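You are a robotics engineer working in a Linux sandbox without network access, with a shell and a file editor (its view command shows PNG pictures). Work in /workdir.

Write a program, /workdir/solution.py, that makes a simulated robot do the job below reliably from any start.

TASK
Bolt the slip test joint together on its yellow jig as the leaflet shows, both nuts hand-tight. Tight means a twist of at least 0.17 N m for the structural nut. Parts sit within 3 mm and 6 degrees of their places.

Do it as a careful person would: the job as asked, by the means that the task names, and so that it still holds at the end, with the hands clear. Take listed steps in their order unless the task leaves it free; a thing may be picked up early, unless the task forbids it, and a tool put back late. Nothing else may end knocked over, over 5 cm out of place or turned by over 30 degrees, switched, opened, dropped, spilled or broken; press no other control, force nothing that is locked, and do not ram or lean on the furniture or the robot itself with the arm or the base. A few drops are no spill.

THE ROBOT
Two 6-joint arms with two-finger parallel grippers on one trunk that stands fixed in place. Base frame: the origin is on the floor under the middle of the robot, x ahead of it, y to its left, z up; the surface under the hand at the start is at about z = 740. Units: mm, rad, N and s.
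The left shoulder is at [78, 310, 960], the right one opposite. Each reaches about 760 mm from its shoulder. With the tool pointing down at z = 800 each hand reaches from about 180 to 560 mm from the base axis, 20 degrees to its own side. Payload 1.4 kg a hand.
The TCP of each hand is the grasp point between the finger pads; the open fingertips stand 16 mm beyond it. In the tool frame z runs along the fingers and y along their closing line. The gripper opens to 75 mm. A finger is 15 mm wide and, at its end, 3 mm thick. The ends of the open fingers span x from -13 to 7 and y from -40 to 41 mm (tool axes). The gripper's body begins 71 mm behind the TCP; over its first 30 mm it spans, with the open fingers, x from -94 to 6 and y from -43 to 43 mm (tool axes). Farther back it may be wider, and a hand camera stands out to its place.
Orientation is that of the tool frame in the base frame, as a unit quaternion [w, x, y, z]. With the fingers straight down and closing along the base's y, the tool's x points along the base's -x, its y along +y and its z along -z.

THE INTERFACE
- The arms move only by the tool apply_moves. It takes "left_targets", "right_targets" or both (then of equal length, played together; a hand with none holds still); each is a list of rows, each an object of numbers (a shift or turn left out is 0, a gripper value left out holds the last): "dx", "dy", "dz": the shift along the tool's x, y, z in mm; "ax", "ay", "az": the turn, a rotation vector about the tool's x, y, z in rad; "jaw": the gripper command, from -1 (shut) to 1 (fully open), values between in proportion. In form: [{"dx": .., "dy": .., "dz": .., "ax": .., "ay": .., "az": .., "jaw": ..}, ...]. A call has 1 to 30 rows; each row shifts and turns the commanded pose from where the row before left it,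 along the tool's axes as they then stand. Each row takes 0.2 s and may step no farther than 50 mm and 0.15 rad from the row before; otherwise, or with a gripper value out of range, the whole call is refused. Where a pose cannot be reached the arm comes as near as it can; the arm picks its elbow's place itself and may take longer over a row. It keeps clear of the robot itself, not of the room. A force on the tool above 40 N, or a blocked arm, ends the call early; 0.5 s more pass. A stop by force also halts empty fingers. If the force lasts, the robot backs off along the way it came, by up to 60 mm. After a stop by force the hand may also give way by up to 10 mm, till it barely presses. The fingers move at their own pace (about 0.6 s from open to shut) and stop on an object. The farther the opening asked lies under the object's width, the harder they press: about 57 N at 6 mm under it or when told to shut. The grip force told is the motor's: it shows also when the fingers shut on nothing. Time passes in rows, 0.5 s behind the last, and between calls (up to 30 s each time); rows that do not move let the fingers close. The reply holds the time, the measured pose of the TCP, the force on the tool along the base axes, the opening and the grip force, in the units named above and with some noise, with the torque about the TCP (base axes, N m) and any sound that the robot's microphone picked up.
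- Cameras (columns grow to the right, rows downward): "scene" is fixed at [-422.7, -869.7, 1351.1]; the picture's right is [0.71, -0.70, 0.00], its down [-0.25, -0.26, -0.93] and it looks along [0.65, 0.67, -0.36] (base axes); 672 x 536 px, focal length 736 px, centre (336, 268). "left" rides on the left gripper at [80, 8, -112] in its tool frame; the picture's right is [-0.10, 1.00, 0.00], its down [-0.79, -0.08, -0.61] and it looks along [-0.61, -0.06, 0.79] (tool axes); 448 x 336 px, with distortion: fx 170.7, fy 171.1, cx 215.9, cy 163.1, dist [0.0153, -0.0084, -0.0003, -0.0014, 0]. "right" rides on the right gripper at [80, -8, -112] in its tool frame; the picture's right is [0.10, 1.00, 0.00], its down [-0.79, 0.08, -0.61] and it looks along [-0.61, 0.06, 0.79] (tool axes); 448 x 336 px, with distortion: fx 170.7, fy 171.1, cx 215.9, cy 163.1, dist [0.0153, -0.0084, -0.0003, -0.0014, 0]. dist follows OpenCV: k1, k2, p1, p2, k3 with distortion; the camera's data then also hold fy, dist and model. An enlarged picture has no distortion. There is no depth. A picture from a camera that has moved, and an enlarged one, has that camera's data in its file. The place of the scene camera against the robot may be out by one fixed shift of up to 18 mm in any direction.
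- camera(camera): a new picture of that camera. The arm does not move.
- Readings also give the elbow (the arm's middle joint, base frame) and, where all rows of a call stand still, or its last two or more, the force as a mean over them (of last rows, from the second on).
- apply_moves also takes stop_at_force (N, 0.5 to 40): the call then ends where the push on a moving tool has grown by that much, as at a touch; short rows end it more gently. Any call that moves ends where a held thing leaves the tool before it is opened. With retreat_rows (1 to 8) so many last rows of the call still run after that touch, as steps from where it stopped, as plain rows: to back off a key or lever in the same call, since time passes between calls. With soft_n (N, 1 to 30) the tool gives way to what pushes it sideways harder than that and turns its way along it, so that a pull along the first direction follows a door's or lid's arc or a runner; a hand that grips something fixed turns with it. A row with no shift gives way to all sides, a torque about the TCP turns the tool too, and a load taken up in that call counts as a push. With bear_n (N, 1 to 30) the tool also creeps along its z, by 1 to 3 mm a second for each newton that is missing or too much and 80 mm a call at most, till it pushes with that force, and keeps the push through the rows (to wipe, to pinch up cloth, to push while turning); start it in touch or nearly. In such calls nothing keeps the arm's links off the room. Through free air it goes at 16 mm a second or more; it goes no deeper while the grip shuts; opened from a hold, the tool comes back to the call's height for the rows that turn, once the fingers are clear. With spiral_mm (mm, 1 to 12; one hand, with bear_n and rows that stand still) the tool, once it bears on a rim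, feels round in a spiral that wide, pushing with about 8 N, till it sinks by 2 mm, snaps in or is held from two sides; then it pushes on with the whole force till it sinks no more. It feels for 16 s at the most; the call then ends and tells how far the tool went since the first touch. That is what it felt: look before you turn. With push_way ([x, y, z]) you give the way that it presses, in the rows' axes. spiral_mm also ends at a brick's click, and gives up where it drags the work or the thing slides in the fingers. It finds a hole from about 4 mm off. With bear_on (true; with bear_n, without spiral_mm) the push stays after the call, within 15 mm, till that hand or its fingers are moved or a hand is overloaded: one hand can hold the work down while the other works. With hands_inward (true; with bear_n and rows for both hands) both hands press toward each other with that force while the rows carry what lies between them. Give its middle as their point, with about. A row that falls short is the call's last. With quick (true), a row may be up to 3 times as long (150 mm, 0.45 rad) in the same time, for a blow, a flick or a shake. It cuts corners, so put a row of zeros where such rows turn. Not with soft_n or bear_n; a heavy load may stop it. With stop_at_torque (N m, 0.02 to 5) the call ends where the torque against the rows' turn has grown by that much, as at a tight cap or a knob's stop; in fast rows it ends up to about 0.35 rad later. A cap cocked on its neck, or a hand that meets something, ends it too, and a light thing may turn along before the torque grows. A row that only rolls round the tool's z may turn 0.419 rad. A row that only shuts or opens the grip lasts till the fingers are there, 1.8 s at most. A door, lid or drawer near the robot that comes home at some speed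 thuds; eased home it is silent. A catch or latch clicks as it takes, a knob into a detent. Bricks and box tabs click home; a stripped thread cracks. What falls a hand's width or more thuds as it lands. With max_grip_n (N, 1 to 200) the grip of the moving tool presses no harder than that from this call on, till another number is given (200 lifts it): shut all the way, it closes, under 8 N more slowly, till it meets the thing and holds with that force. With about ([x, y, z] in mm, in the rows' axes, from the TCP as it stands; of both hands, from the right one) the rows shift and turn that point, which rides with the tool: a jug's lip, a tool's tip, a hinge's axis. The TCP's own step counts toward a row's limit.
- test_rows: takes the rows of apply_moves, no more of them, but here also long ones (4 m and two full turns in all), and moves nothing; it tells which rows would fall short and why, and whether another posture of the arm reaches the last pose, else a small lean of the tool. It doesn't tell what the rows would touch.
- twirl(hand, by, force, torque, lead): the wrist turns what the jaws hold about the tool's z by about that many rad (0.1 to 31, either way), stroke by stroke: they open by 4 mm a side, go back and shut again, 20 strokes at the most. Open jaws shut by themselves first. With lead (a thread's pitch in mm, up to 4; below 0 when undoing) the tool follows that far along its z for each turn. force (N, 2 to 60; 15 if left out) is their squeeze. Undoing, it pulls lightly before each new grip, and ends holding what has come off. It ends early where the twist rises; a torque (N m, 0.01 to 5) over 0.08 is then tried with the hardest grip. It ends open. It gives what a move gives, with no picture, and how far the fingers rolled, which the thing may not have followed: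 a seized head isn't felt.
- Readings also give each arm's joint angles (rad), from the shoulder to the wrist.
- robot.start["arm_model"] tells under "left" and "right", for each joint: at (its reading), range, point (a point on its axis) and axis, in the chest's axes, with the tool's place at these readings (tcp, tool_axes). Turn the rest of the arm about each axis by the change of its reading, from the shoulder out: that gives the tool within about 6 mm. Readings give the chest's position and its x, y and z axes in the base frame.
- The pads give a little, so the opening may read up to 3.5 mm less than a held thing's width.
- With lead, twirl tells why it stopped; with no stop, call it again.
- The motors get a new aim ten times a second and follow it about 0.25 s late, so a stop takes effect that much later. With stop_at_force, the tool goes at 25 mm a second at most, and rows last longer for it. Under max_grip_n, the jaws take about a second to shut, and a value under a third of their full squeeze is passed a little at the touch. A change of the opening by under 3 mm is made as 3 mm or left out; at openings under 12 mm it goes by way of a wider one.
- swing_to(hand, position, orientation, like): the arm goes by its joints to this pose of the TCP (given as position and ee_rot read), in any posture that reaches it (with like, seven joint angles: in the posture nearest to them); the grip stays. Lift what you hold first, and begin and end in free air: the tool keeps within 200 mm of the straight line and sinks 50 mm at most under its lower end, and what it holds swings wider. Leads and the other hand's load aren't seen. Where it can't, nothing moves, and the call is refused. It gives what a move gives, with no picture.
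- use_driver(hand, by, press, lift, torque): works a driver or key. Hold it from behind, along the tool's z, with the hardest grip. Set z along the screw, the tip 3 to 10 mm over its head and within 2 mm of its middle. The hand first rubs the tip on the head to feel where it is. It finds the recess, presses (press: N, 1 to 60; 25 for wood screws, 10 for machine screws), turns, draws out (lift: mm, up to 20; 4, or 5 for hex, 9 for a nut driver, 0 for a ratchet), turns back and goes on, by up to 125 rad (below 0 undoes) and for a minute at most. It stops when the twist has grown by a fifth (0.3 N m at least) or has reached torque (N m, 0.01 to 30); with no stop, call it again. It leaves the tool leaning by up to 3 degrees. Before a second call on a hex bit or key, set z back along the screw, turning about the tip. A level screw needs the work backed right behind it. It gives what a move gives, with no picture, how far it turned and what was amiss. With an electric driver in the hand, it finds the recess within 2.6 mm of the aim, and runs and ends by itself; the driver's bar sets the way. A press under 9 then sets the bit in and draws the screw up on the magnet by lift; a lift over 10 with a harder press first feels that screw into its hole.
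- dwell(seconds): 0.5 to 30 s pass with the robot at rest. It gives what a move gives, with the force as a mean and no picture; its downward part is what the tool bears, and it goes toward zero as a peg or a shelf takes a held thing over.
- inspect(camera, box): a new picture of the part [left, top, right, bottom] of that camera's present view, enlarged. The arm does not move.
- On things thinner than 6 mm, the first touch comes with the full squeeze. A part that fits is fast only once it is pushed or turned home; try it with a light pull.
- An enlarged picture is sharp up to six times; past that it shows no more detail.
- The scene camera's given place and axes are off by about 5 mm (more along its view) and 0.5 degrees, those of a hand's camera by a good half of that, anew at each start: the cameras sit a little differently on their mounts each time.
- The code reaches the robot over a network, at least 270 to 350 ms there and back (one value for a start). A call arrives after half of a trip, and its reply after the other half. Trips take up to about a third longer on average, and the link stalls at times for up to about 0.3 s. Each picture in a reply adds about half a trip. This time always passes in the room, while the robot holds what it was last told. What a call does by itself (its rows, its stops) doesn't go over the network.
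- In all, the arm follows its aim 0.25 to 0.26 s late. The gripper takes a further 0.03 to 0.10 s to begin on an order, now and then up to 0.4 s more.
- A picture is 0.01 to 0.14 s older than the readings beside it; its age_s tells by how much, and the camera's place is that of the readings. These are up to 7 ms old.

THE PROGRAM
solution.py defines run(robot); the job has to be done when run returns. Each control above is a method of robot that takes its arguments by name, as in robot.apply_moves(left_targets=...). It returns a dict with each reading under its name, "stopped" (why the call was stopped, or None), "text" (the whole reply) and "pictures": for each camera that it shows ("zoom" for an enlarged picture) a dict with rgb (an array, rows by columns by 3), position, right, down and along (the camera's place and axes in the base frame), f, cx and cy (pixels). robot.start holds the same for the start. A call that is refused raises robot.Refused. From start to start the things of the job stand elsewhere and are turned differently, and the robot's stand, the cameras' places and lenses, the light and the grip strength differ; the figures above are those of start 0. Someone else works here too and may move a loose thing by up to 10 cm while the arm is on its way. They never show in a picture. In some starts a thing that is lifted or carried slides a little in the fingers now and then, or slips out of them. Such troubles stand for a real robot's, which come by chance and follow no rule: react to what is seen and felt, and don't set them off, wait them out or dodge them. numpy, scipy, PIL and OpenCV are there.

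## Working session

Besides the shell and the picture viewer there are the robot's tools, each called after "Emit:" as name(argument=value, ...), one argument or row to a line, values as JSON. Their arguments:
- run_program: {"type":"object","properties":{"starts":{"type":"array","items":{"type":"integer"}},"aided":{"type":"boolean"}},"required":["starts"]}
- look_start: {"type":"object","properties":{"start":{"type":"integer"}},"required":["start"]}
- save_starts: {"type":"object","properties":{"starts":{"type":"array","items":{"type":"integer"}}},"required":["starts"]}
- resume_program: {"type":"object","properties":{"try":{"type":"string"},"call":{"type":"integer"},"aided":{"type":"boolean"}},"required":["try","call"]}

Start 0 reads:
time_s: 0.0
left_position: [272.5, 443.5, 1017.6]
left_ee_rot: [0.0, -0.003, 1.0, 0.004]
left_contact_force: [0.5, 0.4, 0.2]
left_torque: [0.03, -0.02, 0.0]
left_gripper_width: 75.1
left_gripper_force: 0.1
left_joint angles: [-0.506, 0.089, 0.0, 1.583, 1.466, 1.578, -0.501]
left_elbow: [97.9, 321.0, 1223.1]
right_position: [247.7, -482.2, 962.9]
right_ee_rot: [-0.002, 0.003, 1.0, -0.005]
right_contact_force: [0.6, -0.6, 0.5]
right_torque: [0.0, 0.0, -0.03]
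right_gripper_width: 75.1
right_gripper_force: 0.0
right_joint angles: [-0.661, 0.087, 0.0, 1.803, 1.248, 1.581, -0.654]
right_elbow: [94.0, -326.0, 1223.0]
chest position: [-0.0, 0.0, 960.0]
chest axes: [[1.0, 0.0, 0.0], [0.0, 1.0, 0.0], [0.0, 0.0, 1.0]]
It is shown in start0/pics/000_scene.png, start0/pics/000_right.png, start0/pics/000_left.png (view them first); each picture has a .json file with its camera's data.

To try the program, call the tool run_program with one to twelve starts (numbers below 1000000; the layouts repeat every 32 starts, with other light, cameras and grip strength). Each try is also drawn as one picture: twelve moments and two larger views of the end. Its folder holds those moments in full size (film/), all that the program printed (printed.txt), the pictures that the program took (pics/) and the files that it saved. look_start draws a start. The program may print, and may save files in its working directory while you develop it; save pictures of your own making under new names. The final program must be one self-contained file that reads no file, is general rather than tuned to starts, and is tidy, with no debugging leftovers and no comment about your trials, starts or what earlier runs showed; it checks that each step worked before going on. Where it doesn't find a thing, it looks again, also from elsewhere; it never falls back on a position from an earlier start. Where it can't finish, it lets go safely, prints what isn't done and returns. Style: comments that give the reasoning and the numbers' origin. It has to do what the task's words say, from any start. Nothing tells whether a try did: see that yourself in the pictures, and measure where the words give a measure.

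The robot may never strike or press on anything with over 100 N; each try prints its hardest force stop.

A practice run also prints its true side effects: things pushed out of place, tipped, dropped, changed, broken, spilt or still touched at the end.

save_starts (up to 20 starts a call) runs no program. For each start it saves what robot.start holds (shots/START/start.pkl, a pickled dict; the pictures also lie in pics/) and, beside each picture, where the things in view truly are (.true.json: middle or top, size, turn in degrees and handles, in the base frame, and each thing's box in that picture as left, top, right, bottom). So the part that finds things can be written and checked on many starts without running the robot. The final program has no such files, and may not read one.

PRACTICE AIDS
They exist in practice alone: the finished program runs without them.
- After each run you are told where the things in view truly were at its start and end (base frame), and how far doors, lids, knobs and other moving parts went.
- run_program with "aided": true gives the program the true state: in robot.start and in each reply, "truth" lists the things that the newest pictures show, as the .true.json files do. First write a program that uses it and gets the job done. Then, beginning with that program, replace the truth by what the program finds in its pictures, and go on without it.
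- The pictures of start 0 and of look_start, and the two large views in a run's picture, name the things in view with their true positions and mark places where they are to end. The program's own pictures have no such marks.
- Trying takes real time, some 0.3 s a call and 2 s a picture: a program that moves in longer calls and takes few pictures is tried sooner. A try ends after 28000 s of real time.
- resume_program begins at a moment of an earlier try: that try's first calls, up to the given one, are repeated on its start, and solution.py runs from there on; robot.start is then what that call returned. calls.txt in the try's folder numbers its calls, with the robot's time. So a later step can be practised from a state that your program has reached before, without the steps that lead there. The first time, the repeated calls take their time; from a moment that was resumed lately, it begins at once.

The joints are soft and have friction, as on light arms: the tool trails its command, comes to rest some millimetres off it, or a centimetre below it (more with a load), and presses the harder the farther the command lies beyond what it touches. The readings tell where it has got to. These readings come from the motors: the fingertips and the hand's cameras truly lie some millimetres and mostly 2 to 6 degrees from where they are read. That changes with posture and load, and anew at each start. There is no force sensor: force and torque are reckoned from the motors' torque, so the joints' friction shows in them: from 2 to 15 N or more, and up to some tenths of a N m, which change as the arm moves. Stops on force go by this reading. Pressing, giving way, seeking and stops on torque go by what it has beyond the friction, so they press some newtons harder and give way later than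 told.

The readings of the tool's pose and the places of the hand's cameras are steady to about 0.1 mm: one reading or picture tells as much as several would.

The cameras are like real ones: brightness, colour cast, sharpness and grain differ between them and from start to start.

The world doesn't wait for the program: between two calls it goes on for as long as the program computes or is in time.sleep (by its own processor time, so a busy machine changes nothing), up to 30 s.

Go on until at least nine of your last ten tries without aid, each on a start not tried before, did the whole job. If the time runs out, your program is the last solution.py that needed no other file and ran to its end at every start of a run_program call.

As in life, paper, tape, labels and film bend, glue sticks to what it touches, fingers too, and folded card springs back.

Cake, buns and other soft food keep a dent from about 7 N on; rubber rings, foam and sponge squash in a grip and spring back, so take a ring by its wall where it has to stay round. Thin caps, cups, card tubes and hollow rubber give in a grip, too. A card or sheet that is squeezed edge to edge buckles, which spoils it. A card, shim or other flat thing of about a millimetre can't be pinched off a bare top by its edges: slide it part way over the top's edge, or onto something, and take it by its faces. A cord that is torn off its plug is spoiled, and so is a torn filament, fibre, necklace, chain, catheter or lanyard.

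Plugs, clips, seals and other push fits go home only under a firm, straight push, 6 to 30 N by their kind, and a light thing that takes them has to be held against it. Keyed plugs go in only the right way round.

```bash
cd /workdir; ls -laR . | head -50; cat start0/pics/*.json; nproc; free -g; python3 -V
```

```text
.:
total 16
drwxr-xr-x  4 agent agent 4096 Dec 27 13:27 .
drwxr-xr-x 22 root  root  4096 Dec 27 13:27 ..
drwxr-xr-x  2 agent agent 4096 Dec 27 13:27 pics
drwxr-xr-x  3 agent agent 4096 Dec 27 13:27 start0

./pics:
total 8
drwxr-xr-x 2 agent agent 4096 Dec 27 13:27 .
drwxr-xr-x 4 agent agent 4096 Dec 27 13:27 ..

./start0:
total 12
drwxr-xr-x 3 agent agent 4096 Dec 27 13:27 .
drwxr-xr-x 4 agent agent 4096 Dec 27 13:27 ..
drwxr-xr-x 2 agent agent 4096 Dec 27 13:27 pics

./start0/pics:
total 1032
drwxr-xr-x 2 agent agent   4096 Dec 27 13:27 .
drwxr-xr-x 3 agent agent   4096 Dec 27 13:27 ..
-rw-r--r-- 1 agent agent    276 Jan  1  1970 000_left.json
-rw-r--r-- 1 agent agent 256370 Jan  1  1970 000_left.png
-rw-r--r-- 1 agent agent    276 Jan  1  1970 000_right.json
-rw-r--r-- 1 agent agent 220080 Jan  1  1970 000_right.png
-rw-r--r-- 1 agent agent    198 Jan  1  1970 000_scene.json
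-rw-r--r-- 1 agent agent 554232 Jan  1  1970 000_scene.png
{"position": [192.4, 449.2, 1128.9], "right": [0.0928, 0.9956, 0.0092], "down": [0.7874, -0.079, 0.6114], "along": [0.6094, -0.0495, -0.7913], "f": 170.7, "cx": 215.9, "cy": 163.1, "fy": 171.1, "dist": [0.0153, -0.0084, -0.0003, -0.0014, 0], "model": "radial", "age_s": 0.126}{"position": [167.6, -487.8, 1074.6], "right": [-0.0894, 0.996, -0.0087], "down": [0.7894, 0.0762, 0.6092], "along": [0.6074, 0.0476, -0.793], "f": 170.7, "cx": 215.9, "cy": 163.1, "fy": 171.1, "dist": [0.0153, -0.0084, -0.0003, -0.0014, 0], "model": "radial", "age_s": 0.133}{"position": [-422.7, -869.7, 1351.1], "right": [0.7138, -0.7004, 0.0], "down": [-0.2529, -0.2577, -0.9325], "along": [0.6531, 0.6656, -0.3611], "f": 736.3, "cx": 336.0, "cy": 268.0, "age_s": 0.117}2
               total        used        free      shared  buff/cache   available
Mem:               3           0           3           0           0           3
Swap:              0           0           0
Python 3.13.15
```

View /workdir/start0/pics/000_scene.png

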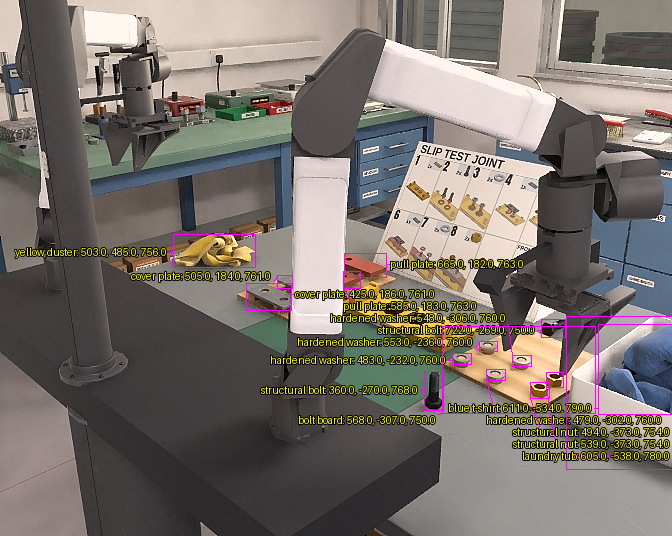

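View /workdir/start0/pics/000_right.png

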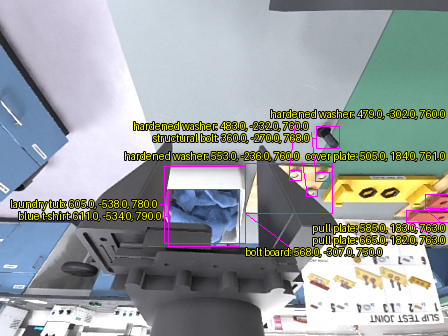

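View /workdir/start0/pics/000_left.png

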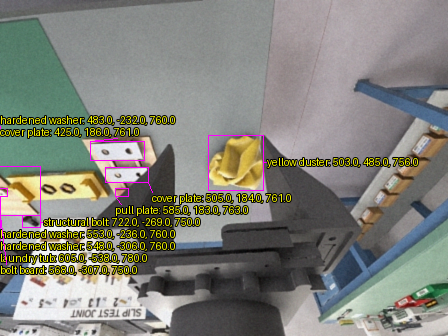

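Emit:
save_starts(
  starts=[0,1,2,3,4,5,6,7,8,9,10,11,12,13,14,15],
)

```text
shots/0: start.pkl, pics/000_scene.true.json, pics/000_right.true.json, pics/000_left.true.json
shots/1: start.pkl, pics/000_scene.true.json, pics/000_right.true.json, pics/000_left.true.json
shots/2: start.pkl, pics/000_scene.true.json, pics/000_right.true.json, pics/000_left.true.json
shots/3: start.pkl, pics/000_scene.true.json, pics/000_right.true.json, pics/000_left.true.json
shots/4: start.pkl, pics/000_scene.true.json, pics/000_right.true.json, pics/000_left.true.json
shots/5: start.pkl, pics/000_scene.true.json, pics/000_right.true.json, pics/000_left.true.json
shots/6: start.pkl, pics/000_scene.true.json, pics/000_right.true.json, pics/000_left.true.json
shots/7: start.pkl, pics/000_scene.true.json, pics/000_right.true.json, pics/000_left.true.json
shots/8: start.pkl, pics/000_scene.true.json, pics/000_right.true.json, pics/000_left.true.json
shots/9: start.pkl, pics/000_scene.true.json, pics/000_right.true.json, pics/000_left.true.json
shots/10: start.pkl, pics/000_scene.true.json, pics/000_right.true.json, pics/000_left.true.json
shots/11: start.pkl, pics/000_scene.true.json, pics/000_right.true.json, pics/000_left.true.json
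shots/12: start.pkl, pics/000_scene.true.json, pics/000_right.true.json, pics/000_left.true.json
shots/13: start.pkl, pics/000_scene.true.json, pics/000_right.true.json, pics/000_left.true.json
shots/14: start.pkl, pics/000_scene.true.json, pics/000_right.true.json, pics/000_left.true.json
shots/15: start.pkl, pics/000_scene.true.json, pics/000_right.true.json, pics/000_left.true.json
```

```bash
cd /workdir; ls -R shots/0; cat shots/0/pics/000_scene.true.json; echo; python3 -c "
import pickle,pprint
d=pickle.load(open('shots/0/start.pkl','rb'))
for k,v in d.items():
    if k=='pictures':
        for c,p in v.items(): print(c,{a:(b if a!='rgb' else b.shape) for a,b in p.items()})
    else: print(k); pprint.pprint(v)
"; pip list 2>/dev/null
```

```text
shots/0:
pics
start.pkl

shots/0/pics:
000_left.json
000_left.png
000_left.true.json
000_right.json
000_right.png
000_right.true.json
000_scene.json
000_scene.png
000_scene.true.json
{"time_s": 0.0, "things": [{"name": "cover plate", "centre": [425.0, 186.0, 761.0], "size": [116.0, 50.0, 6.0], "yaw": -91.0, "tilt": 0, "foot_top_z": [758.0, 764.0], "box": [246, 283, 291, 310]}, {"name": "cover plate", "centre": [505.0, 184.0, 761.0], "size": [116.0, 50.0, 6.0], "yaw": -91.0, "tilt": 0, "foot_top_z": [758.0, 764.0], "box": [277, 275, 292, 288]}, {"name": "pull plate", "centre": [585.0, 183.0, 763.0], "size": [120.0, 50.0, 10.0], "yaw": 89.0, "tilt": 0, "foot_top_z": [758.0, 768.0], "box": [343, 271, 360, 288]}, {"name": "pull plate", "centre": [665.0, 182.0, 763.0], "size": [120.0, 50.0, 10.0], "yaw": -91.0, "tilt": 0, "foot_top_z": [758.0, 768.0], "box": [344, 253, 386, 277]}, {"name": "structural bolt", "centre": [360.0, -270.0, 768.0], "size": [24.0, 28.0, 56.0], "yaw": 103.0, "tilt": 0, "foot_top_z": [740.0, 796.0], "box":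 [424, 371, 443, 410]}, {"name": "hardened washer", "centre": [483.0, -232.0, 760.0], "size": [30.0, 30.0, 4.0], "yaw": -94.0, "tilt": 0, "foot_top_z": [758.0, 762.0], "box": [452, 353, 471, 364]}, {"name": "hardened washer", "centre": [553.0, -236.0, 760.0], "size": [30.0, 30.0, 4.0], "yaw": -94.0, "tilt": 0, "foot_top_z": [758.0, 762.0], "box": [479, 341, 497, 351]}, {"name": "structural bolt", "centre": [722.0, -269.0, 750.0], "size": [24.0, 28.0, 56.0], "yaw": 84.0, "tilt": 95, "foot_top_z": [730.0, 771.0], "box": [541, 319, 565, 337]}, {"name": "hardened washer", "centre": [479.0, -302.0, 760.0], "size": [30.0, 30.0, 4.0], "yaw": -94.0, "tilt": 0, "foot_top_z": [758.0, 762.0], "box": [486, 369, 505, 380]}, {"name": "hardened washer", "centre": [548.0, -306.0, 760.0], "size": [30.0, 30.0, 4.0], "yaw": -94.0, "tilt": 0, "foot_top_z": [758.0, 762.0], "box": [512, 355, 531, 366]}, {"name": "structural nut", "centre": [494.0, -373.0, 754.0], "size": [24.0, 28.0, 13.0], "yaw": -94.0, "tilt": 0, "foot_top_z": [748.0, 761.0], "box": [530, 382, 549, 398]}, {"name": "structural nut", "centre": [539.0, -373.0, 754.0], "size": [24.0, 28.0, 13.0], "yaw": -68.0, "tilt": 0, "foot_top_z": [748.0, 761.0], "box": [546, 372, 563, 387]}, {"name": "yellow duster", "centre": [503.0, 485.0, 756.0], "corners": [[430.0, 553.0, 741.0], [413.0, 478.0, 747.0], [565.0, 422.0, 757.0], [593.0, 554.0, 747.0]], "top_z": 802.0, "own_corners": [[500.0, 458.0, 740.0], [565.0, 422.0, 757.0], [562.0, 546.0, 711.0], [425.0, 505.0, 741.0]], "lies_open": 0.24, "box": [173, 234, 255, 267]}, {"name": "blue t-shirt", "centre": [611.0, -534.0, 790.0], "corners": [[712.0, -440.0, 759.0], [516.0, -454.0, 749.0], [494.0, -579.0, 756.0], [697.0, -621.0, 815.0]], "top_z": 886.0, "own_corners": [[653.0, -438.0, 746.0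], [635.0, -468.0, 745.0], [571.0, -437.0, 774.0], [585.0, -439.0, 748.0]], "lies_open": 0.12, "neck": [590.0, -590.0, 825.0], "box": [598, 324, 672, 414]}, {"name": "laundry tub", "centre": [605.0, -538.0, 780.0], "size": [210.0, 290.0, 80.0], "yaw": -90.0, "tilt": 0, "foot_top_z": [740.0, 820.0], "box": [566, 316, 672, 469]}, {"name": "bolt board", "centre": [568.0, -307.0, 750.0], "size": [190.0, 220.0, 20.0], "yaw": -94.0, "tilt": 0, "foot_top_z": [740.0, 760.0], "box": [442, 326, 595, 413]}]}
stopped
None
text
('time_s: 0.0\n'
 'left_position: [272.5, 443.5, 1017.6]\n'
 'left_ee_rot: [0.0, -0.003, 1.0, 0.004]\n'
 'left_contact_force: [0.5, 0.4, 0.2]\n'
 'left_torque: [0.03, -0.02, 0.0]\n'
 'left_gripper_width: 75.1\n'
 'left_gripper_force: 0.1\n'
 'left_joint angles: [-0.506, 0.089, 0.0, 1.583, 1.466, 1.578, -0.501]\n'
 'left_elbow: [97.9, 321.0, 1223.1]\n'
 'right_position: [247.7, -482.2, 962.9]\n'
 'right_ee_rot: [-0.002, 0.003, 1.0, -0.005]\n'
 'right_contact_force: [0.6, -0.6, 0.5]\n'
 'right_torque: [0.0, 0.0, -0.03]\n'
 'right_gripper_width: 75.1\n'
 'right_gripper_force: 0.0\n'
 'right_joint angles: [-0.661, 0.087, 0.0, 1.803, 1.248, 1.581, -0.654]\n'
 'right_elbow: [94.0, -326.0, 1223.0]\n'
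 'chest position: [-0.0, 0.0, 960.0]\n'
 'chest axes: [[1.0, 0.0, 0.0], [0.0, 1.0, 0.0], [0.0, 0.0, 1.0]]')
time_s
0.0
left_position
[272.5, 443.5, 1017.6]
left_ee_rot
[0.0, -0.003, 1.0, 0.004]
left_contact_force
[0.5, 0.4, 0.2]
left_torque
[0.03, -0.02, 0.0]
left_gripper_width
75.1
left_gripper_force
0.1
left_joint angles
[-0.506, 0.089, 0.0, 1.583, 1.466, 1.578, -0.501]
left_elbow
[97.9, 321.0, 1223.1]
right_position
[247.7, -482.2, 962.9]
right_ee_rot
[-0.002, 0.003, 1.0, -0.005]
right_contact_force
[0.6, -0.6, 0.5]
right_torque
[0.0, 0.0, -0.03]
right_gripper_width
75.1
right_gripper_force
0.0
right_joint angles
[-0.661, 0.087, 0.0, 1.803, 1.248, 1.581, -0.654]
right_elbow
[94.0, -326.0, 1223.0]
chest position
[-0.0, 0.0, 960.0]
chest axes
[[1.0, 0.0, 0.0], [0.0, 1.0, 0.0], [0.0, 0.0, 1.0]]
scene {'position': array([-422.7, -869.7, 1351.1]), 'right': array([ 0.7138, -0.7004,  0.    ]), 'down': array([-0.2529, -0.2577, -0.9325]), 'along': array([ 0.6531,  0.6656, -0.3611]), 'f': 736.3, 'cx': 336.0, 'cy': 268.0, 'age_s': 0.117, 'rgb': (536, 672, 3)}
right {'position': array([ 167.6, -487.8, 1074.6]), 'right': array([-0.0894,  0.996 , -0.0087]), 'down': array([0.7894, 0.0762, 0.6092]), 'along': array([ 0.6074,  0.0476, -0.793 ]), 'f': 170.7, 'cx': 215.9, 'cy': 163.1, 'fy': 171.1, 'dist': array([ 0.0153, -0.0084, -0.0003, -0.0014,  0.    ]), 'model': 'radial', 'age_s': 0.133, 'rgb': (336, 448, 3)}
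left {'position': array([ 192.4,  449.2, 1128.9]), 'right': array([0.0928, 0.9956, 0.0092]), 'down': array([ 0.7874, -0.079 ,  0.6114]), 'along': array([ 0.6094, -0.0495, -0.7913]), 'f': 170.7, 'cx': 215.9, 'cy': 163.1, 'fy': 171.1, 'dist': array([ 0.0153, -0.0084, -0.0003, -0.0014,  0.    ]), 'model': 'radial', 'age_s': 0.126, 'rgb': (336, 448, 3)}
arm_model
{'left': {'at': [-0.50649, 0.08884, 0.0, 1.58336, 1.46573, 1.57795, -0.50108],
          'axis': [[0.0, 0.0, -1.0],
                   [-0.4851, 0.8745, 0.0],
                   [0.0, 0.0, 0.0],
                   [-0.4851, 0.8745, 0.0],
                   [-0.4851, 0.8745, 0.0],
                   [0.8745, 0.4851, 0.0038],
                   [0.0001, -0.0081, 1.0]],
          'point': [[60.0, 300.0, -40.9],
                    [77.5, 309.7, 0.0],
                    [77.5, 309.7, 0.0],
                    [98.0, 321.0, 263.0],
                    [316.4, 442.2, 297.9],
                    [351.2, 461.5, 224.0],
                    [316.6, 442.7, 188.6]],
          'range': [[-2.58309, 3.01942],
                    [-1.53589, 2.05949],
                    [0.0, 0.0],
                    [0.03491, 3.05433],
                    [-1.53589, 1.53589],
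                    [0.03491, 3.10669],
                    [-2.05949, 2.05949]],
          'slides': [False, False, False, False, False, False, False],
          'tcp': [272.6, 443.5, 57.6],
          'tool_axes': [[-1.0, -0.0054, 0.0001],
                        [-0.0054, 1.0, 0.0081],
                        [-0.0001, 0.0081, -1.0]]},
 'right': {'at': [-0.66148, 0.08657, 0.0, 1.80345, 1.24756, 1.58092, -0.65415],
           'axis': [[0.0, 0.0, 1.0],
                    [0.6143, 0.7891, 0.0],
                    [0.0, 0.0, 0.0],
                    [0.6143, 0.7891, 0.0],
                    [0.6143, 0.7891, 0.0],
                    [-0.789, 0.6143, -0.004],
                    [-0.0031, -0.0105, -0.9999]],
           'point': [[60.0, -300.0, -40.9],
                     [75.8, -312.3, 0.0],
                     [75.8, -312.3, 0.0],
                     [93.8, -326.3, 263.0],
                     [292.2, -480.8, 243.1],
                     [323.6, -505.2, 169.2],
                     [292.3, -481.3, 133.8]],
           'range': [[-2.58309, 3.01942],
                     [-1.53589, 2.05949],
                     [0.0, 0.0],
                     [0.03491, 3.05433],
                     [-1.53589, 1.53589],
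                     [0.03491, 3.10669],
                     [-2.05949, 2.05949]],
           'slides': [False, False, False, False, False, False, False],
           'tcp': [247.9, -482.4, 2.9],
           'tool_axes': [[-1.0, 0.0074, 0.003],
                         [0.0074, 0.9999, -0.0105],
                         [-0.0031, -0.0105, -0.9999]]}}
```

Emit:
save_starts(
  starts=[16,17,18,19,20,21,22,23,24,25,26,27,28,29,30,31],
)

```text
shots/16: start.pkl, pics/000_scene.true.json, pics/000_right.true.json, pics/000_left.true.json
shots/17: start.pkl, pics/000_scene.true.json, pics/000_right.true.json, pics/000_left.true.json
shots/18: start.pkl, pics/000_scene.true.json, pics/000_right.true.json, pics/000_left.true.json
shots/19: start.pkl, pics/000_scene.true.json, pics/000_right.true.json, pics/000_left.true.json
shots/20: start.pkl, pics/000_scene.true.json, pics/000_right.true.json, pics/000_left.true.json
shots/21: start.pkl, pics/000_scene.true.json, pics/000_right.true.json, pics/000_left.true.json
shots/22: start.pkl, pics/000_scene.true.json, pics/000_right.true.json, pics/000_left.true.json
shots/23: start.pkl, pics/000_scene.true.json, pics/000_right.true.json, pics/000_left.true.json
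shots/24: start.pkl, pics/000_scene.true.json, pics/000_right.true.json, pics/000_left.true.json
shots/25: start.pkl, pics/000_scene.true.json, pics/000_right.true.json, pics/000_left.true.json
shots/26: start.pkl, pics/000_scene.true.json, pics/000_right.true.json, pics/000_left.true.json
shots/27: start.pkl, pics/000_scene.true.json, pics/000_right.true.json, pics/000_left.true.json
shots/28: start.pkl, pics/000_scene.true.json, pics/000_right.true.json, pics/000_left.true.json
shots/29: start.pkl, pics/000_scene.true.json, pics/000_right.true.json, pics/000_left.true.json
shots/30: start.pkl, pics/000_scene.true.json, pics/000_right.true.json, pics/000_left.true.json
shots/31: start.pkl, pics/000_scene.true.json, pics/000_right.true.json, pics/000_left.true.json
```

```bash
cd /workdir; mkdir -p v; cat > mont.py <<'E'
import sys
from PIL import Image
def mont(files,out,cols,scale=1.0):
    ims=[Image.open(f).convert('RGB') for f in files]
    w=max(i.width for i in ims);h=max(i.height for i in ims)
    w=int(w*scale);h=int(h*scale)
    rows=(len(ims)+cols-1)//cols
    M=Image.new('RGB',(w*cols,h*rows))
    for k,i in enumerate(ims):
        M.paste(i.resize((int(i.width*scale),int(i.height*scale)),Image.LANCZOS),((k%cols)*w,(k//cols)*h))
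    M.save(out)
if __name__=='__main__':
    mont(sys.argv[4:],sys.argv[1],int(sys.argv[2]),float(sys.argv[3]))
E
python3 mont.py v/a.png 3 1 shots/{0,1,2,3,4,5}/pics/000_scene.png
python3 - <<'E'
import json,glob
for s in range(32):
    seen={}
    for c in ['scene','left','right']:
        for t in json.load(open(f'shots/{s}/pics/000_{c}.true.json'))['things']:
            seen[(t['name'],tuple(t['centre']))]=t
    print('---',s)
    for k in sorted(seen):
        t=seen[k]
        if s<4: print('  ',k[0],t['centre'],t.get('size'),t.get('yaw'),t.get('tilt'))
    if s>=4: print('  ',[ (k[0],[int(a) for a in k[1]],seen[k].get('yaw'),seen[k].get('tilt')) for k in sorted(seen) if k[0] in('structural bolt','bolt board')])
E
```

```text
--- 0
   blue t-shirt [611.0, -534.0, 790.0] None None None
   bolt board [568.0, -307.0, 750.0] [190.0, 220.0, 20.0] -94.0 0
   cover plate [425.0, 186.0, 761.0] [116.0, 50.0, 6.0] -91.0 0
   cover plate [505.0, 184.0, 761.0] [116.0, 50.0, 6.0] -91.0 0
   hardened washer [479.0, -302.0, 760.0] [30.0, 30.0, 4.0] -94.0 0
   hardened washer [483.0, -232.0, 760.0] [30.0, 30.0, 4.0] -94.0 0
   hardened washer [548.0, -306.0, 760.0] [30.0, 30.0, 4.0] -94.0 0
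   hardened washer [553.0, -236.0, 760.0] [30.0, 30.0, 4.0] -94.0 0
   laundry tub [605.0, -538.0, 780.0] [210.0, 290.0, 80.0] -90.0 0
   pull plate [585.0, 183.0, 763.0] [120.0, 50.0, 10.0] 89.0 0
   pull plate [665.0, 182.0, 763.0] [120.0, 50.0, 10.0] -91.0 0
   structural bolt [360.0, -270.0, 768.0] [24.0, 28.0, 56.0] 103.0 0
   structural bolt [722.0, -269.0, 750.0] [24.0, 28.0, 56.0] 84.0 95
   structural nut [494.0, -373.0, 754.0] [24.0, 28.0, 13.0] -94.0 0
   structural nut [539.0, -373.0, 754.0] [24.0, 28.0, 13.0] -68.0 0
   yellow duster [503.0, 485.0, 756.0] None None None
--- 1
   blue t-shirt [611.0, -434.0, 790.0] None None None
   cover plate [435.0, 296.0, 761.0] [116.0, 50.0, 6.0] -92.0 0
   cover plate [515.0, 294.0, 761.0] [116.0, 50.0, 6.0] -92.0 0
   hardened washer [461.0, -137.0, 760.0] [30.0, 30.0, 4.0] -87.0 0
   hardened washer [464.0, -207.0, 760.0] [30.0, 30.0, 4.0] -87.0 0
   hardened washer [531.0, -133.0, 760.0] [30.0, 30.0, 4.0] -87.0 0
   hardened washer [534.0, -203.0, 760.0] [30.0, 30.0, 4.0] -87.0 0
   laundry tub [605.0, -438.0, 780.0] [210.0, 290.0, 80.0] -90.0 0
   plate board [555.0, 293.0, 749.0] [170.0, 300.0, 18.0] -92.0 0
   pull plate [595.0, 291.0, 763.0] [120.0, 50.0, 10.0] 88.0 0
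   pull plate [675.0, 289.0, 763.0] [120.0, 50.0, 10.0] -92.0 0
   slip joint jig [550.0, 50.0, 762.0] [260.0, 100.0, 43.0] -90.0 0
   structural bolt [724.0, -293.0, 768.0] [24.0, 28.0, 56.0] -174.0 0
   structural bolt [759.0, -212.0, 768.0] [24.0, 28.0, 56.0] -128.0 0
   structural nut [497.0, -283.0, 754.0] [24.0, 28.0, 13.0] 80.0 0
   structural nut [581.0, -280.0, 754.0] [24.0, 28.0, 13.0] -74.0 0
--- 2
   blue t-shirt [611.0, -534.0, 790.0] None None None
   bolt board [560.0, -305.0, 750.0] [190.0, 220.0, 20.0] -90.0 0
   cover plate [428.0, 188.0, 761.0] [116.0, 50.0, 6.0] -83.0 0
   cover plate [507.0, 197.0, 761.0] [116.0, 50.0, 6.0] -83.0 0
   hardened washer [470.0, -305.0, 760.0] [30.0, 30.0, 4.0] -90.0 0
   hardened washer [470.0, -235.0, 760.0] [30.0, 30.0, 4.0] -90.0 0
   hardened washer [540.0, -305.0, 760.0] [30.0, 30.0, 4.0] -90.0 0
   hardened washer [540.0, -235.0, 760.0] [30.0, 30.0, 4.0] -90.0 0
   laundry tub [605.0, -538.0, 780.0] [210.0, 290.0, 80.0] -90.0 0
   pull plate [586.0, 207.0, 763.0] [120.0, 50.0, 10.0] 97.0 0
   pull plate [666.0, 216.0, 763.0] [120.0, 50.0, 10.0] -83.0 0
   structural bolt [403.0, -299.0, 768.0] [24.0, 28.0, 56.0] -65.0 0
   structural bolt [716.0, -390.0, 750.0] [24.0, 28.0, 56.0] 94.0 95
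   structural nut [490.0, -375.0, 754.0] [24.0, 28.0, 13.0] -90.0 0
   structural nut [580.0, -375.0, 754.0] [24.0, 28.0, 13.0] -90.0 0
   yellow duster [503.0, 485.0, 756.0] None None None
--- 3
   bolt board [548.0, -359.0, 750.0] [190.0, 220.0, 20.0] -93.0 0
   cover plate [429.0, 182.0, 761.0] [116.0, 50.0, 6.0] -84.0 0
   cover plate [509.0, 191.0, 761.0] [116.0, 50.0, 6.0] -84.0 0
   hardened washer [458.0, -354.0, 760.0] [30.0, 30.0, 4.0] -93.0 0
   hardened washer [461.0, -285.0, 760.0] [30.0, 30.0, 4.0] -93.0 0
   hardened washer [528.0, -358.0, 760.0] [30.0, 30.0, 4.0] -93.0 0
   hardened washer [531.0, -288.0, 760.0] [30.0, 30.0, 4.0] -93.0 0
   plate board [548.0, 196.0, 749.0] [170.0, 300.0, 18.0] -84.0 0
   pull plate [588.0, 200.0, 763.0] [120.0, 50.0, 10.0] 96.0 0
   pull plate [668.0, 209.0, 763.0] [120.0, 50.0, 10.0] -84.0 0
   structural bolt [383.0, -313.0, 768.0] [24.0, 28.0, 56.0] 56.0 0
   structural bolt [655.0, -309.0, 776.0] [24.0, 28.0, 56.0] 149.0 0
   structural nut [488.0, -404.0, 754.0] [24.0, 28.0, 13.0] -6.0 0
   structural nut [564.0, -429.0, 754.0] [24.0, 28.0, 13.0] -93.0 0
   yellow duster [503.0, 435.0, 756.0] None None None
--- 4
   [('structural bolt', [644, -331, 776], 167.0, 0), ('structural bolt', [664, -72, 768], 146.0, 0)]
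--- 5
   [('structural bolt', [649, -61, 768], 162.0, 0), ('structural bolt', [784, -279, 768], 150.0, 0)]
--- 6
   [('bolt board', [560, -350, 750], -86.0, 0), ('structural bolt', [411, -407, 768], -164.0, 0), ('structural bolt', [649, -361, 776], -167.0, 0)]
--- 7
   [('structural bolt', [389, -301, 768], 31.0, 0), ('structural bolt', [634, 150, 768], 120.0, 0)]
--- 8
   [('structural bolt', [369, -160, 768], -127.0, 0), ('structural bolt', [726, -264, 768], -69.0, 0)]
--- 9
   [('bolt board', [560, -255, 750], -90.0, 0), ('structural bolt', [386, -224, 768], 49.0, 0), ('structural bolt', [641, -179, 776], 69.0, 0)]
--- 10
   [('structural bolt', [665, -204, 776], 10.0, 0), ('structural bolt', [751, -278, 768], 169.0, 0)]
--- 11
   [('structural bolt', [409, -305, 768], 163.0, 0), ('structural bolt', [659, -67, 768], 10.0, 0)]
--- 12
   [('bolt board', [570, -197, 750], -90.0, 0), ('structural bolt', [396, -277, 768], -112.0, 0), ('structural bolt', [416, -207, 768], 27.0, 0)]
--- 13
   [('structural bolt', [376, -303, 768], 156.0, 0), ('structural bolt', [629, -309, 776], 91.0, 0)]
--- 14
   [('bolt board', [560, -255, 750], -90.0, 0), ('structural bolt', [403, -347, 768], -98.0, 0), ('structural bolt', [658, -91, 768], 103.0, 0)]
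--- 15
   [('bolt board', [553, -299, 750], -89.0, 0), ('structural bolt', [403, -443, 768], -81.0, 0), ('structural bolt', [657, -117, 768], 171.0, 0)]
--- 16
   [('structural bolt', [410, -283, 768], -23.0, 0), ('structural bolt', [793, -226, 768], 104.0, 0)]
--- 17
   [('structural bolt', [666, -31, 768], 37.0, 0), ('structural bolt', [704, -194, 768], -97.0, 0)]
--- 18
   [('bolt board', [560, -255, 750], -90.0, 0), ('structural bolt', [373, -283, 768], 127.0, 0), ('structural bolt', [665, -92, 768], -40.0, 0)]
--- 19
   [('bolt board', [559, -254, 750], -90.0, 0), ('structural bolt', [638, -93, 768], -169.0, 0), ('structural bolt', [660, -270, 776], -105.0, 0)]
--- 20
   [('structural bolt', [655, -116, 768], -44.0, 0), ('structural bolt', [733, -263, 768], -159.0, 0)]
--- 21
   [('structural bolt', [365, -165, 768], 56.0, 0), ('structural bolt', [638, -82, 768], 148.0, 0)]
--- 22
   [('structural bolt', [655, -277, 776], -167.0, 0), ('structural bolt', [747, -245, 768], 18.0, 0)]
--- 23
   [('structural bolt', [409, -127, 768], 149.0, 0), ('structural bolt', [634, -70, 776], -32.0, 0)]
--- 24
   [('bolt board', [569, -350, 750], -94.0, 0), ('structural bolt', [464, -409, 776], -99.0, 0), ('structural bolt', [731, -396, 750], 95.0, 95)]
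--- 25
   [('bolt board', [560, -255, 750], -90.0, 0), ('structural bolt', [380, -318, 768], -97.0, 0), ('structural bolt', [644, -341, 776], 29.0, 0)]
--- 26
   [('structural bolt', [625, -342, 776], -36.0, 0), ('structural bolt', [702, -267, 768], -79.0, 0)]
--- 27
   [('structural bolt', [647, -55, 768], -74.0, 0), ('structural bolt', [772, -189, 768], 0.0, 0)]
--- 28
   [('bolt board', [558, -194, 750], -91.0, 0), ('structural bolt', [661, -276, 776], 153.0, 0), ('structural bolt', [677, 121, 768], -24.0, 0)]
--- 29
   [('structural bolt', [649, -332, 776], 19.0, 0), ('structural bolt', [657, 121, 768], 81.0, 0)]
--- 30
   [('structural bolt', [609, -187, 776], -90.0, 0), ('structural bolt', [655, -74, 768], 178.0, 0)]
--- 31
   [('structural bolt', [458, -391, 776], 174.0, 0), ('structural bolt', [659, -128, 768], 32.0, 0)]
```

View /workdir/v/a.png

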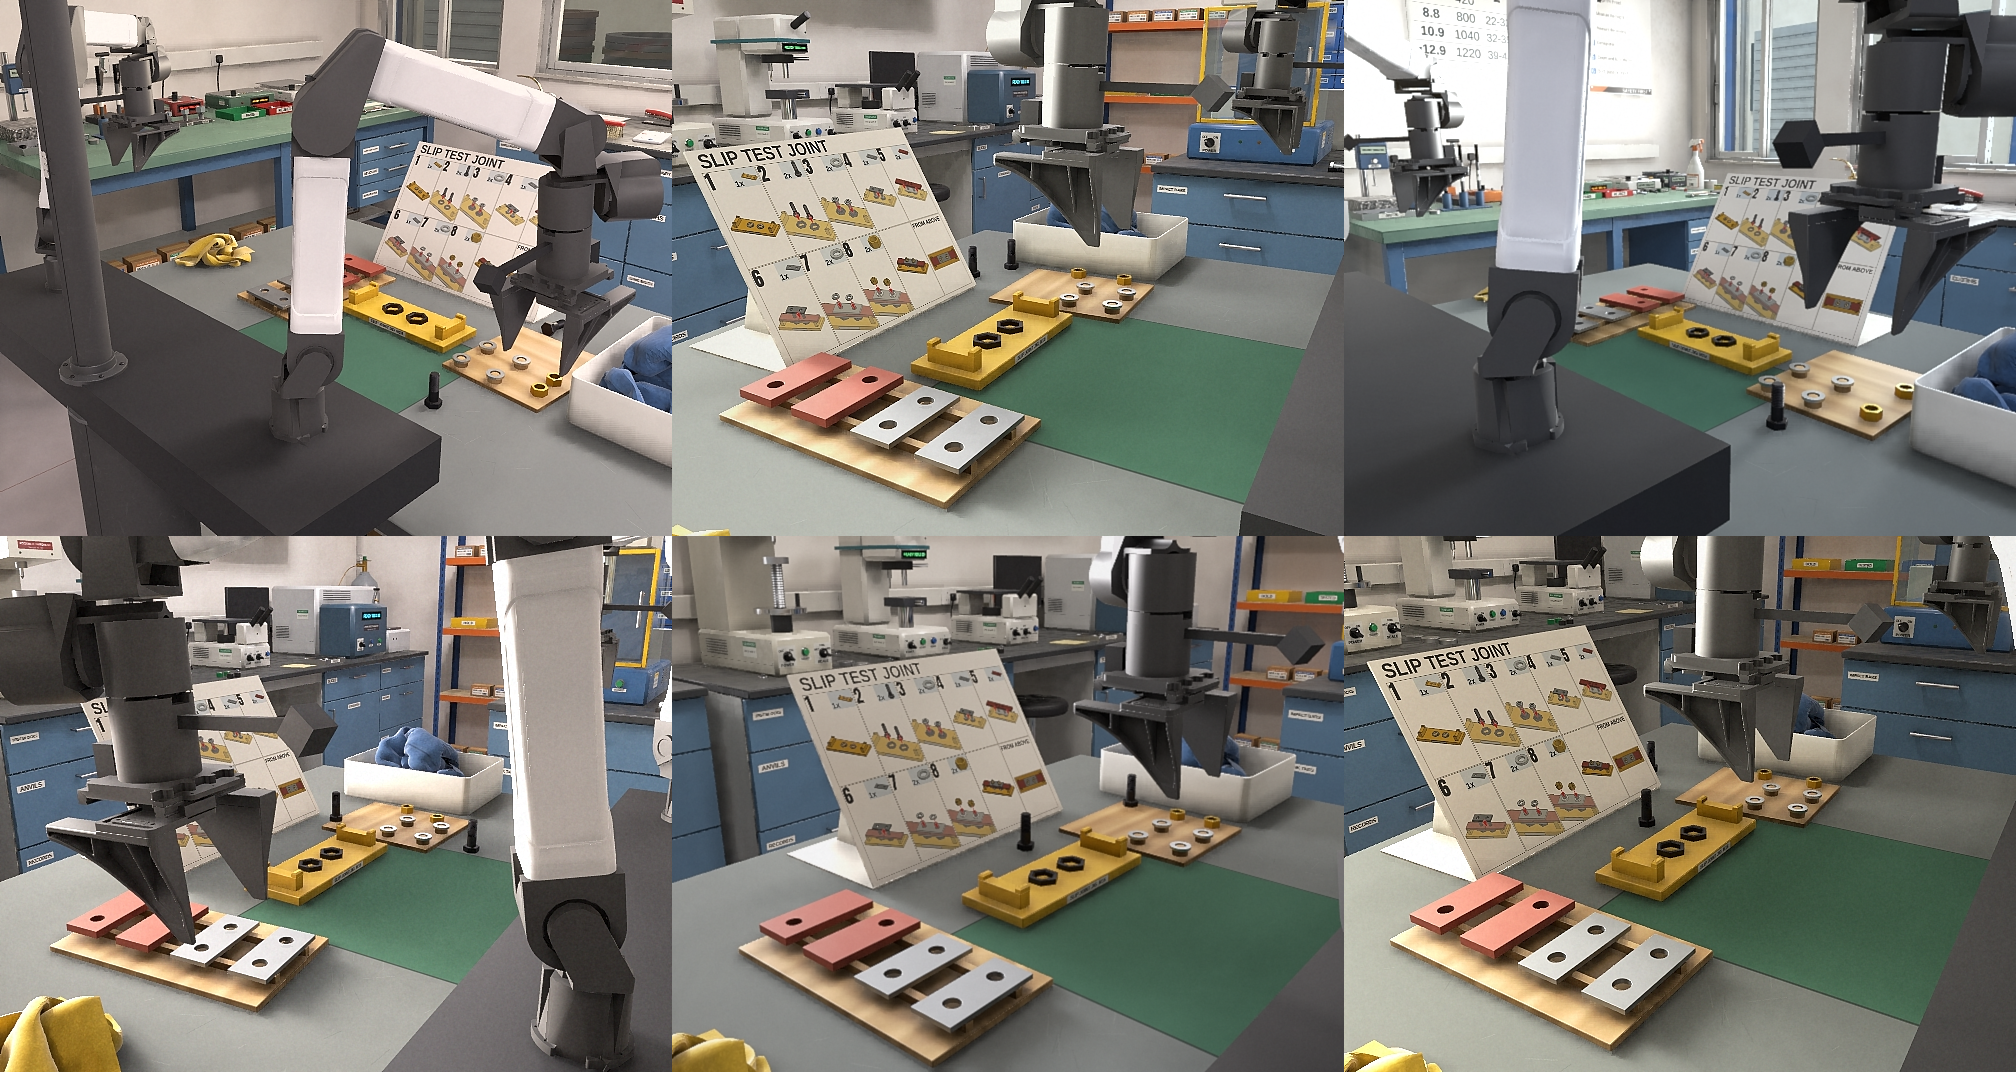

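```bash
cd /workdir; python3 mont.py v/a.png 4 0.75 shots/{6,7,8,9,10,11,12,13,14,15,16,17}/pics/000_scene.png;  python3 mont.py v/b.png 4 0.75 shots/{18,19,20,21,22,23,24,25,26,27,28,29,30,31}/pics/000_scene.png
python3 - <<'E'
import json,glob,pickle
for s in range(32):
    seen={}
    for c in ['scene','left','right']:
        for t in json.load(open(f'shots/{s}/pics/000_{c}.true.json'))['things']:
            seen[(t['name'],tuple(t['centre']))]=t
    d=pickle.load(open(f'shots/{s}/start.pkl','rb'))
    print(s,d['scene' if 0 else 'pictures']['scene']['position'],d['left_position'],d['right_position'],d['chest position'],[ (k[0][:9],[int(a) for a in k[1]],seen[k].get('yaw')) for k in sorted(seen) if k[0] in('slip joint jig',)], sorted(set(k[0] for k in seen)-{'cover plate','pull plate','hardened washer','structural bolt','structural nut','slip joint jig','bolt board','plate board','blue t-shirt','yellow duster','laundry tub'}))
E
```

```text
0 [-422.7 -869.7 1351.1] [272.5, 443.5, 1017.6] [247.7, -482.2, 962.9] [-0.0, 0.0, 960.0] [] []
1 [ 127.5  773.9 1101.5] [343.8, 194.7, 962.8] [276.3, -438.1, 984.7] [-0.1, 0.1, 960.0] [('slip join', [550, 50, 762], -90.0)] []
2 [-150.9 -704.7 1088.8] [271.0, 448.0, 961.8] [251.0, -479.6, 963.0] [-0.0, 0.0, 960.0] [] []
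3 [ -20.9  751.2 1165.4] [279.6, 435.3, 961.4] [238.1, -486.8, 1019.8] [0.0, 0.0, 960.0] [] []
4 [  -4.2  726.3 1140.9] [311.3, 119.1, 963.0] [268.0, -450.9, 1020.6] [0.1, -0.0, 959.7] [('slip join', [550, 0, 762], -90.0)] []
5 [ 111.2  724.8 1152.6] [351.9, 179.0, 963.1] [267.8, -455.6, 994.0] [-0.1, 0.0, 960.0] [('slip join', [550, 0, 762], -90.0)] []
6 [ 133.1    2.3 2184.7] [281.5, 428.3, 994.7] [233.0, -490.3, 1009.3] [-0.0, -0.1, 960.1] [] []
7 [ 238.2 -864.6 1147. ] [253.3, 470.5, 961.5] [266.7, -452.1, 1003.7] [-0.1, -0.0, 960.0] [] []
8 [ 156.    31.2 1820. ] [240.8, 486.0, 962.8] [278.3, -438.1, 961.4] [-0.1, 0.1, 960.0] [] []
9 [ 176.8  889.1 1058.2] [258.1, 465.3, 1003.3] [264.1, -460.0, 997.1] [0.1, 0.1, 960.1] [] []
10 [ 111.5 1144.4 1135.1] [303.8, 137.4, 991.1] [267.8, -450.3, 1001.1] [0.0, 0.1, 960.0] [('slip join', [550, 0, 762], -90.0)] []
11 [ -83.1  704.2 1211.7] [253.8, 470.4, 962.6] [268.8, -455.1, 961.9] [-0.1, -0.1, 960.2] [] []
12 [  19.6  857.2 1059.5] [238.6, 486.8, 1009.7] [281.9, -437.0, 961.4] [0.0, 0.1, 959.9] [] []
13 [ 103.6  738.4 1123. ] [294.7, 156.2, 998.6] [263.8, -459.6, 961.1] [-0.1, 0.1, 960.1] [('slip join', [550, 0, 762], -90.0)] []
14 [ 126.9 1245.4 1123.2] [256.2, 469.8, 982.8] [267.1, -456.6, 987.3] [-0.1, 0.0, 960.1] [] []
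15 [-132.2 -668.2 1239.6] [270.9, 445.8, 990.7] [249.1, -477.8, 962.4] [0.1, -0.0, 960.0] [] []
16 [ 246.4  786.9 1103.5] [347.1, 191.6, 962.7] [268.7, -456.3, 987.5] [0.0, -0.1, 960.1] [('slip join', [550, 0, 762], -90.0)] []
17 [  54.3  775.1 1231.4] [374.2, 195.6, 963.1] [280.9, -437.3, 961.1] [0.1, 0.1, 959.9] [('slip join', [550, 50, 762], -90.0)] []
18 [ 153.4 1218.1 1246.6] [255.4, 468.7, 1004.8] [267.0, -457.3, 984.9] [0.0, -0.1, 959.9] [] []
19 [ -505.1 -1296.4  1398.1] [256.8, 468.7, 993.9] [265.3, -457.0, 986.7] [-0.1, 0.1, 959.9] [] []
20 [ 144.8  777.9 1057.2] [311.7, 118.9, 963.0] [266.8, -455.1, 963.3] [-0.1, 0.3, 960.0] [('slip join', [550, 0, 762], -90.0)] []
21 [  20.7  841.2 1085.8] [244.2, 481.7, 998.0] [276.1, -441.2, 1020.9] [0.0, -0.3, 960.0] [] []
22 [-108.7 -698.8 1113.5] [240.8, 486.9, 963.1] [278.7, -437.8, 962.3] [-0.1, 0.2, 959.9] [] []
23 [ 254.6  153.3 1823.3] [342.8, 253.0, 962.6] [289.9, -418.2, 994.8] [-0.1, -0.2, 960.0] [('slip join', [550, 100, 762], -90.0)] []
24 [ -256.6 -1048.1  1233.8] [278.1, 432.3, 986.6] [237.2, -486.0, 962.8] [-0.1, -0.0, 960.0] [] []
25 [ 303.2 -849.6 1236.1] [256.8, 464.5, 961.2] [262.4, -458.0, 961.1] [0.0, 0.0, 960.2] [] []
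26 [ 207.1  812.2 1128.1] [314.5, 115.8, 962.5] [267.5, -454.4, 962.2] [0.0, -0.1, 960.0] [('slip join', [550, 0, 762], -90.0)] []
27 [ 141.7  787.7 1145.9] [337.1, 207.5, 962.7] [279.7, -438.2, 961.5] [0.1, -0.0, 960.0] [('slip join', [550, 50, 762], -90.0)] []
28 [-113.1 -698.1 1128.3] [239.2, 485.4, 988.2] [279.4, -436.6, 961.4] [-0.1, -0.1, 960.0] [] []
29 [  83.1 1097.7 1363.5] [292.5, 160.5, 1016.5] [268.3, -450.6, 961.0] [-0.1, 0.2, 960.1] [('slip join', [550, 0, 762], -90.0)] []
30 [ 130.6  770.7 1074.4] [346.3, 190.0, 962.8] [263.3, -457.9, 963.4] [0.0, 0.1, 960.0] [('slip join', [550, 0, 762], -90.0)] []
31 [ 311.2  908.2 1064.6] [271.4, 449.8, 961.7] [250.7, -475.7, 1014.2] [0.1, 0.0, 960.1] [] []
```

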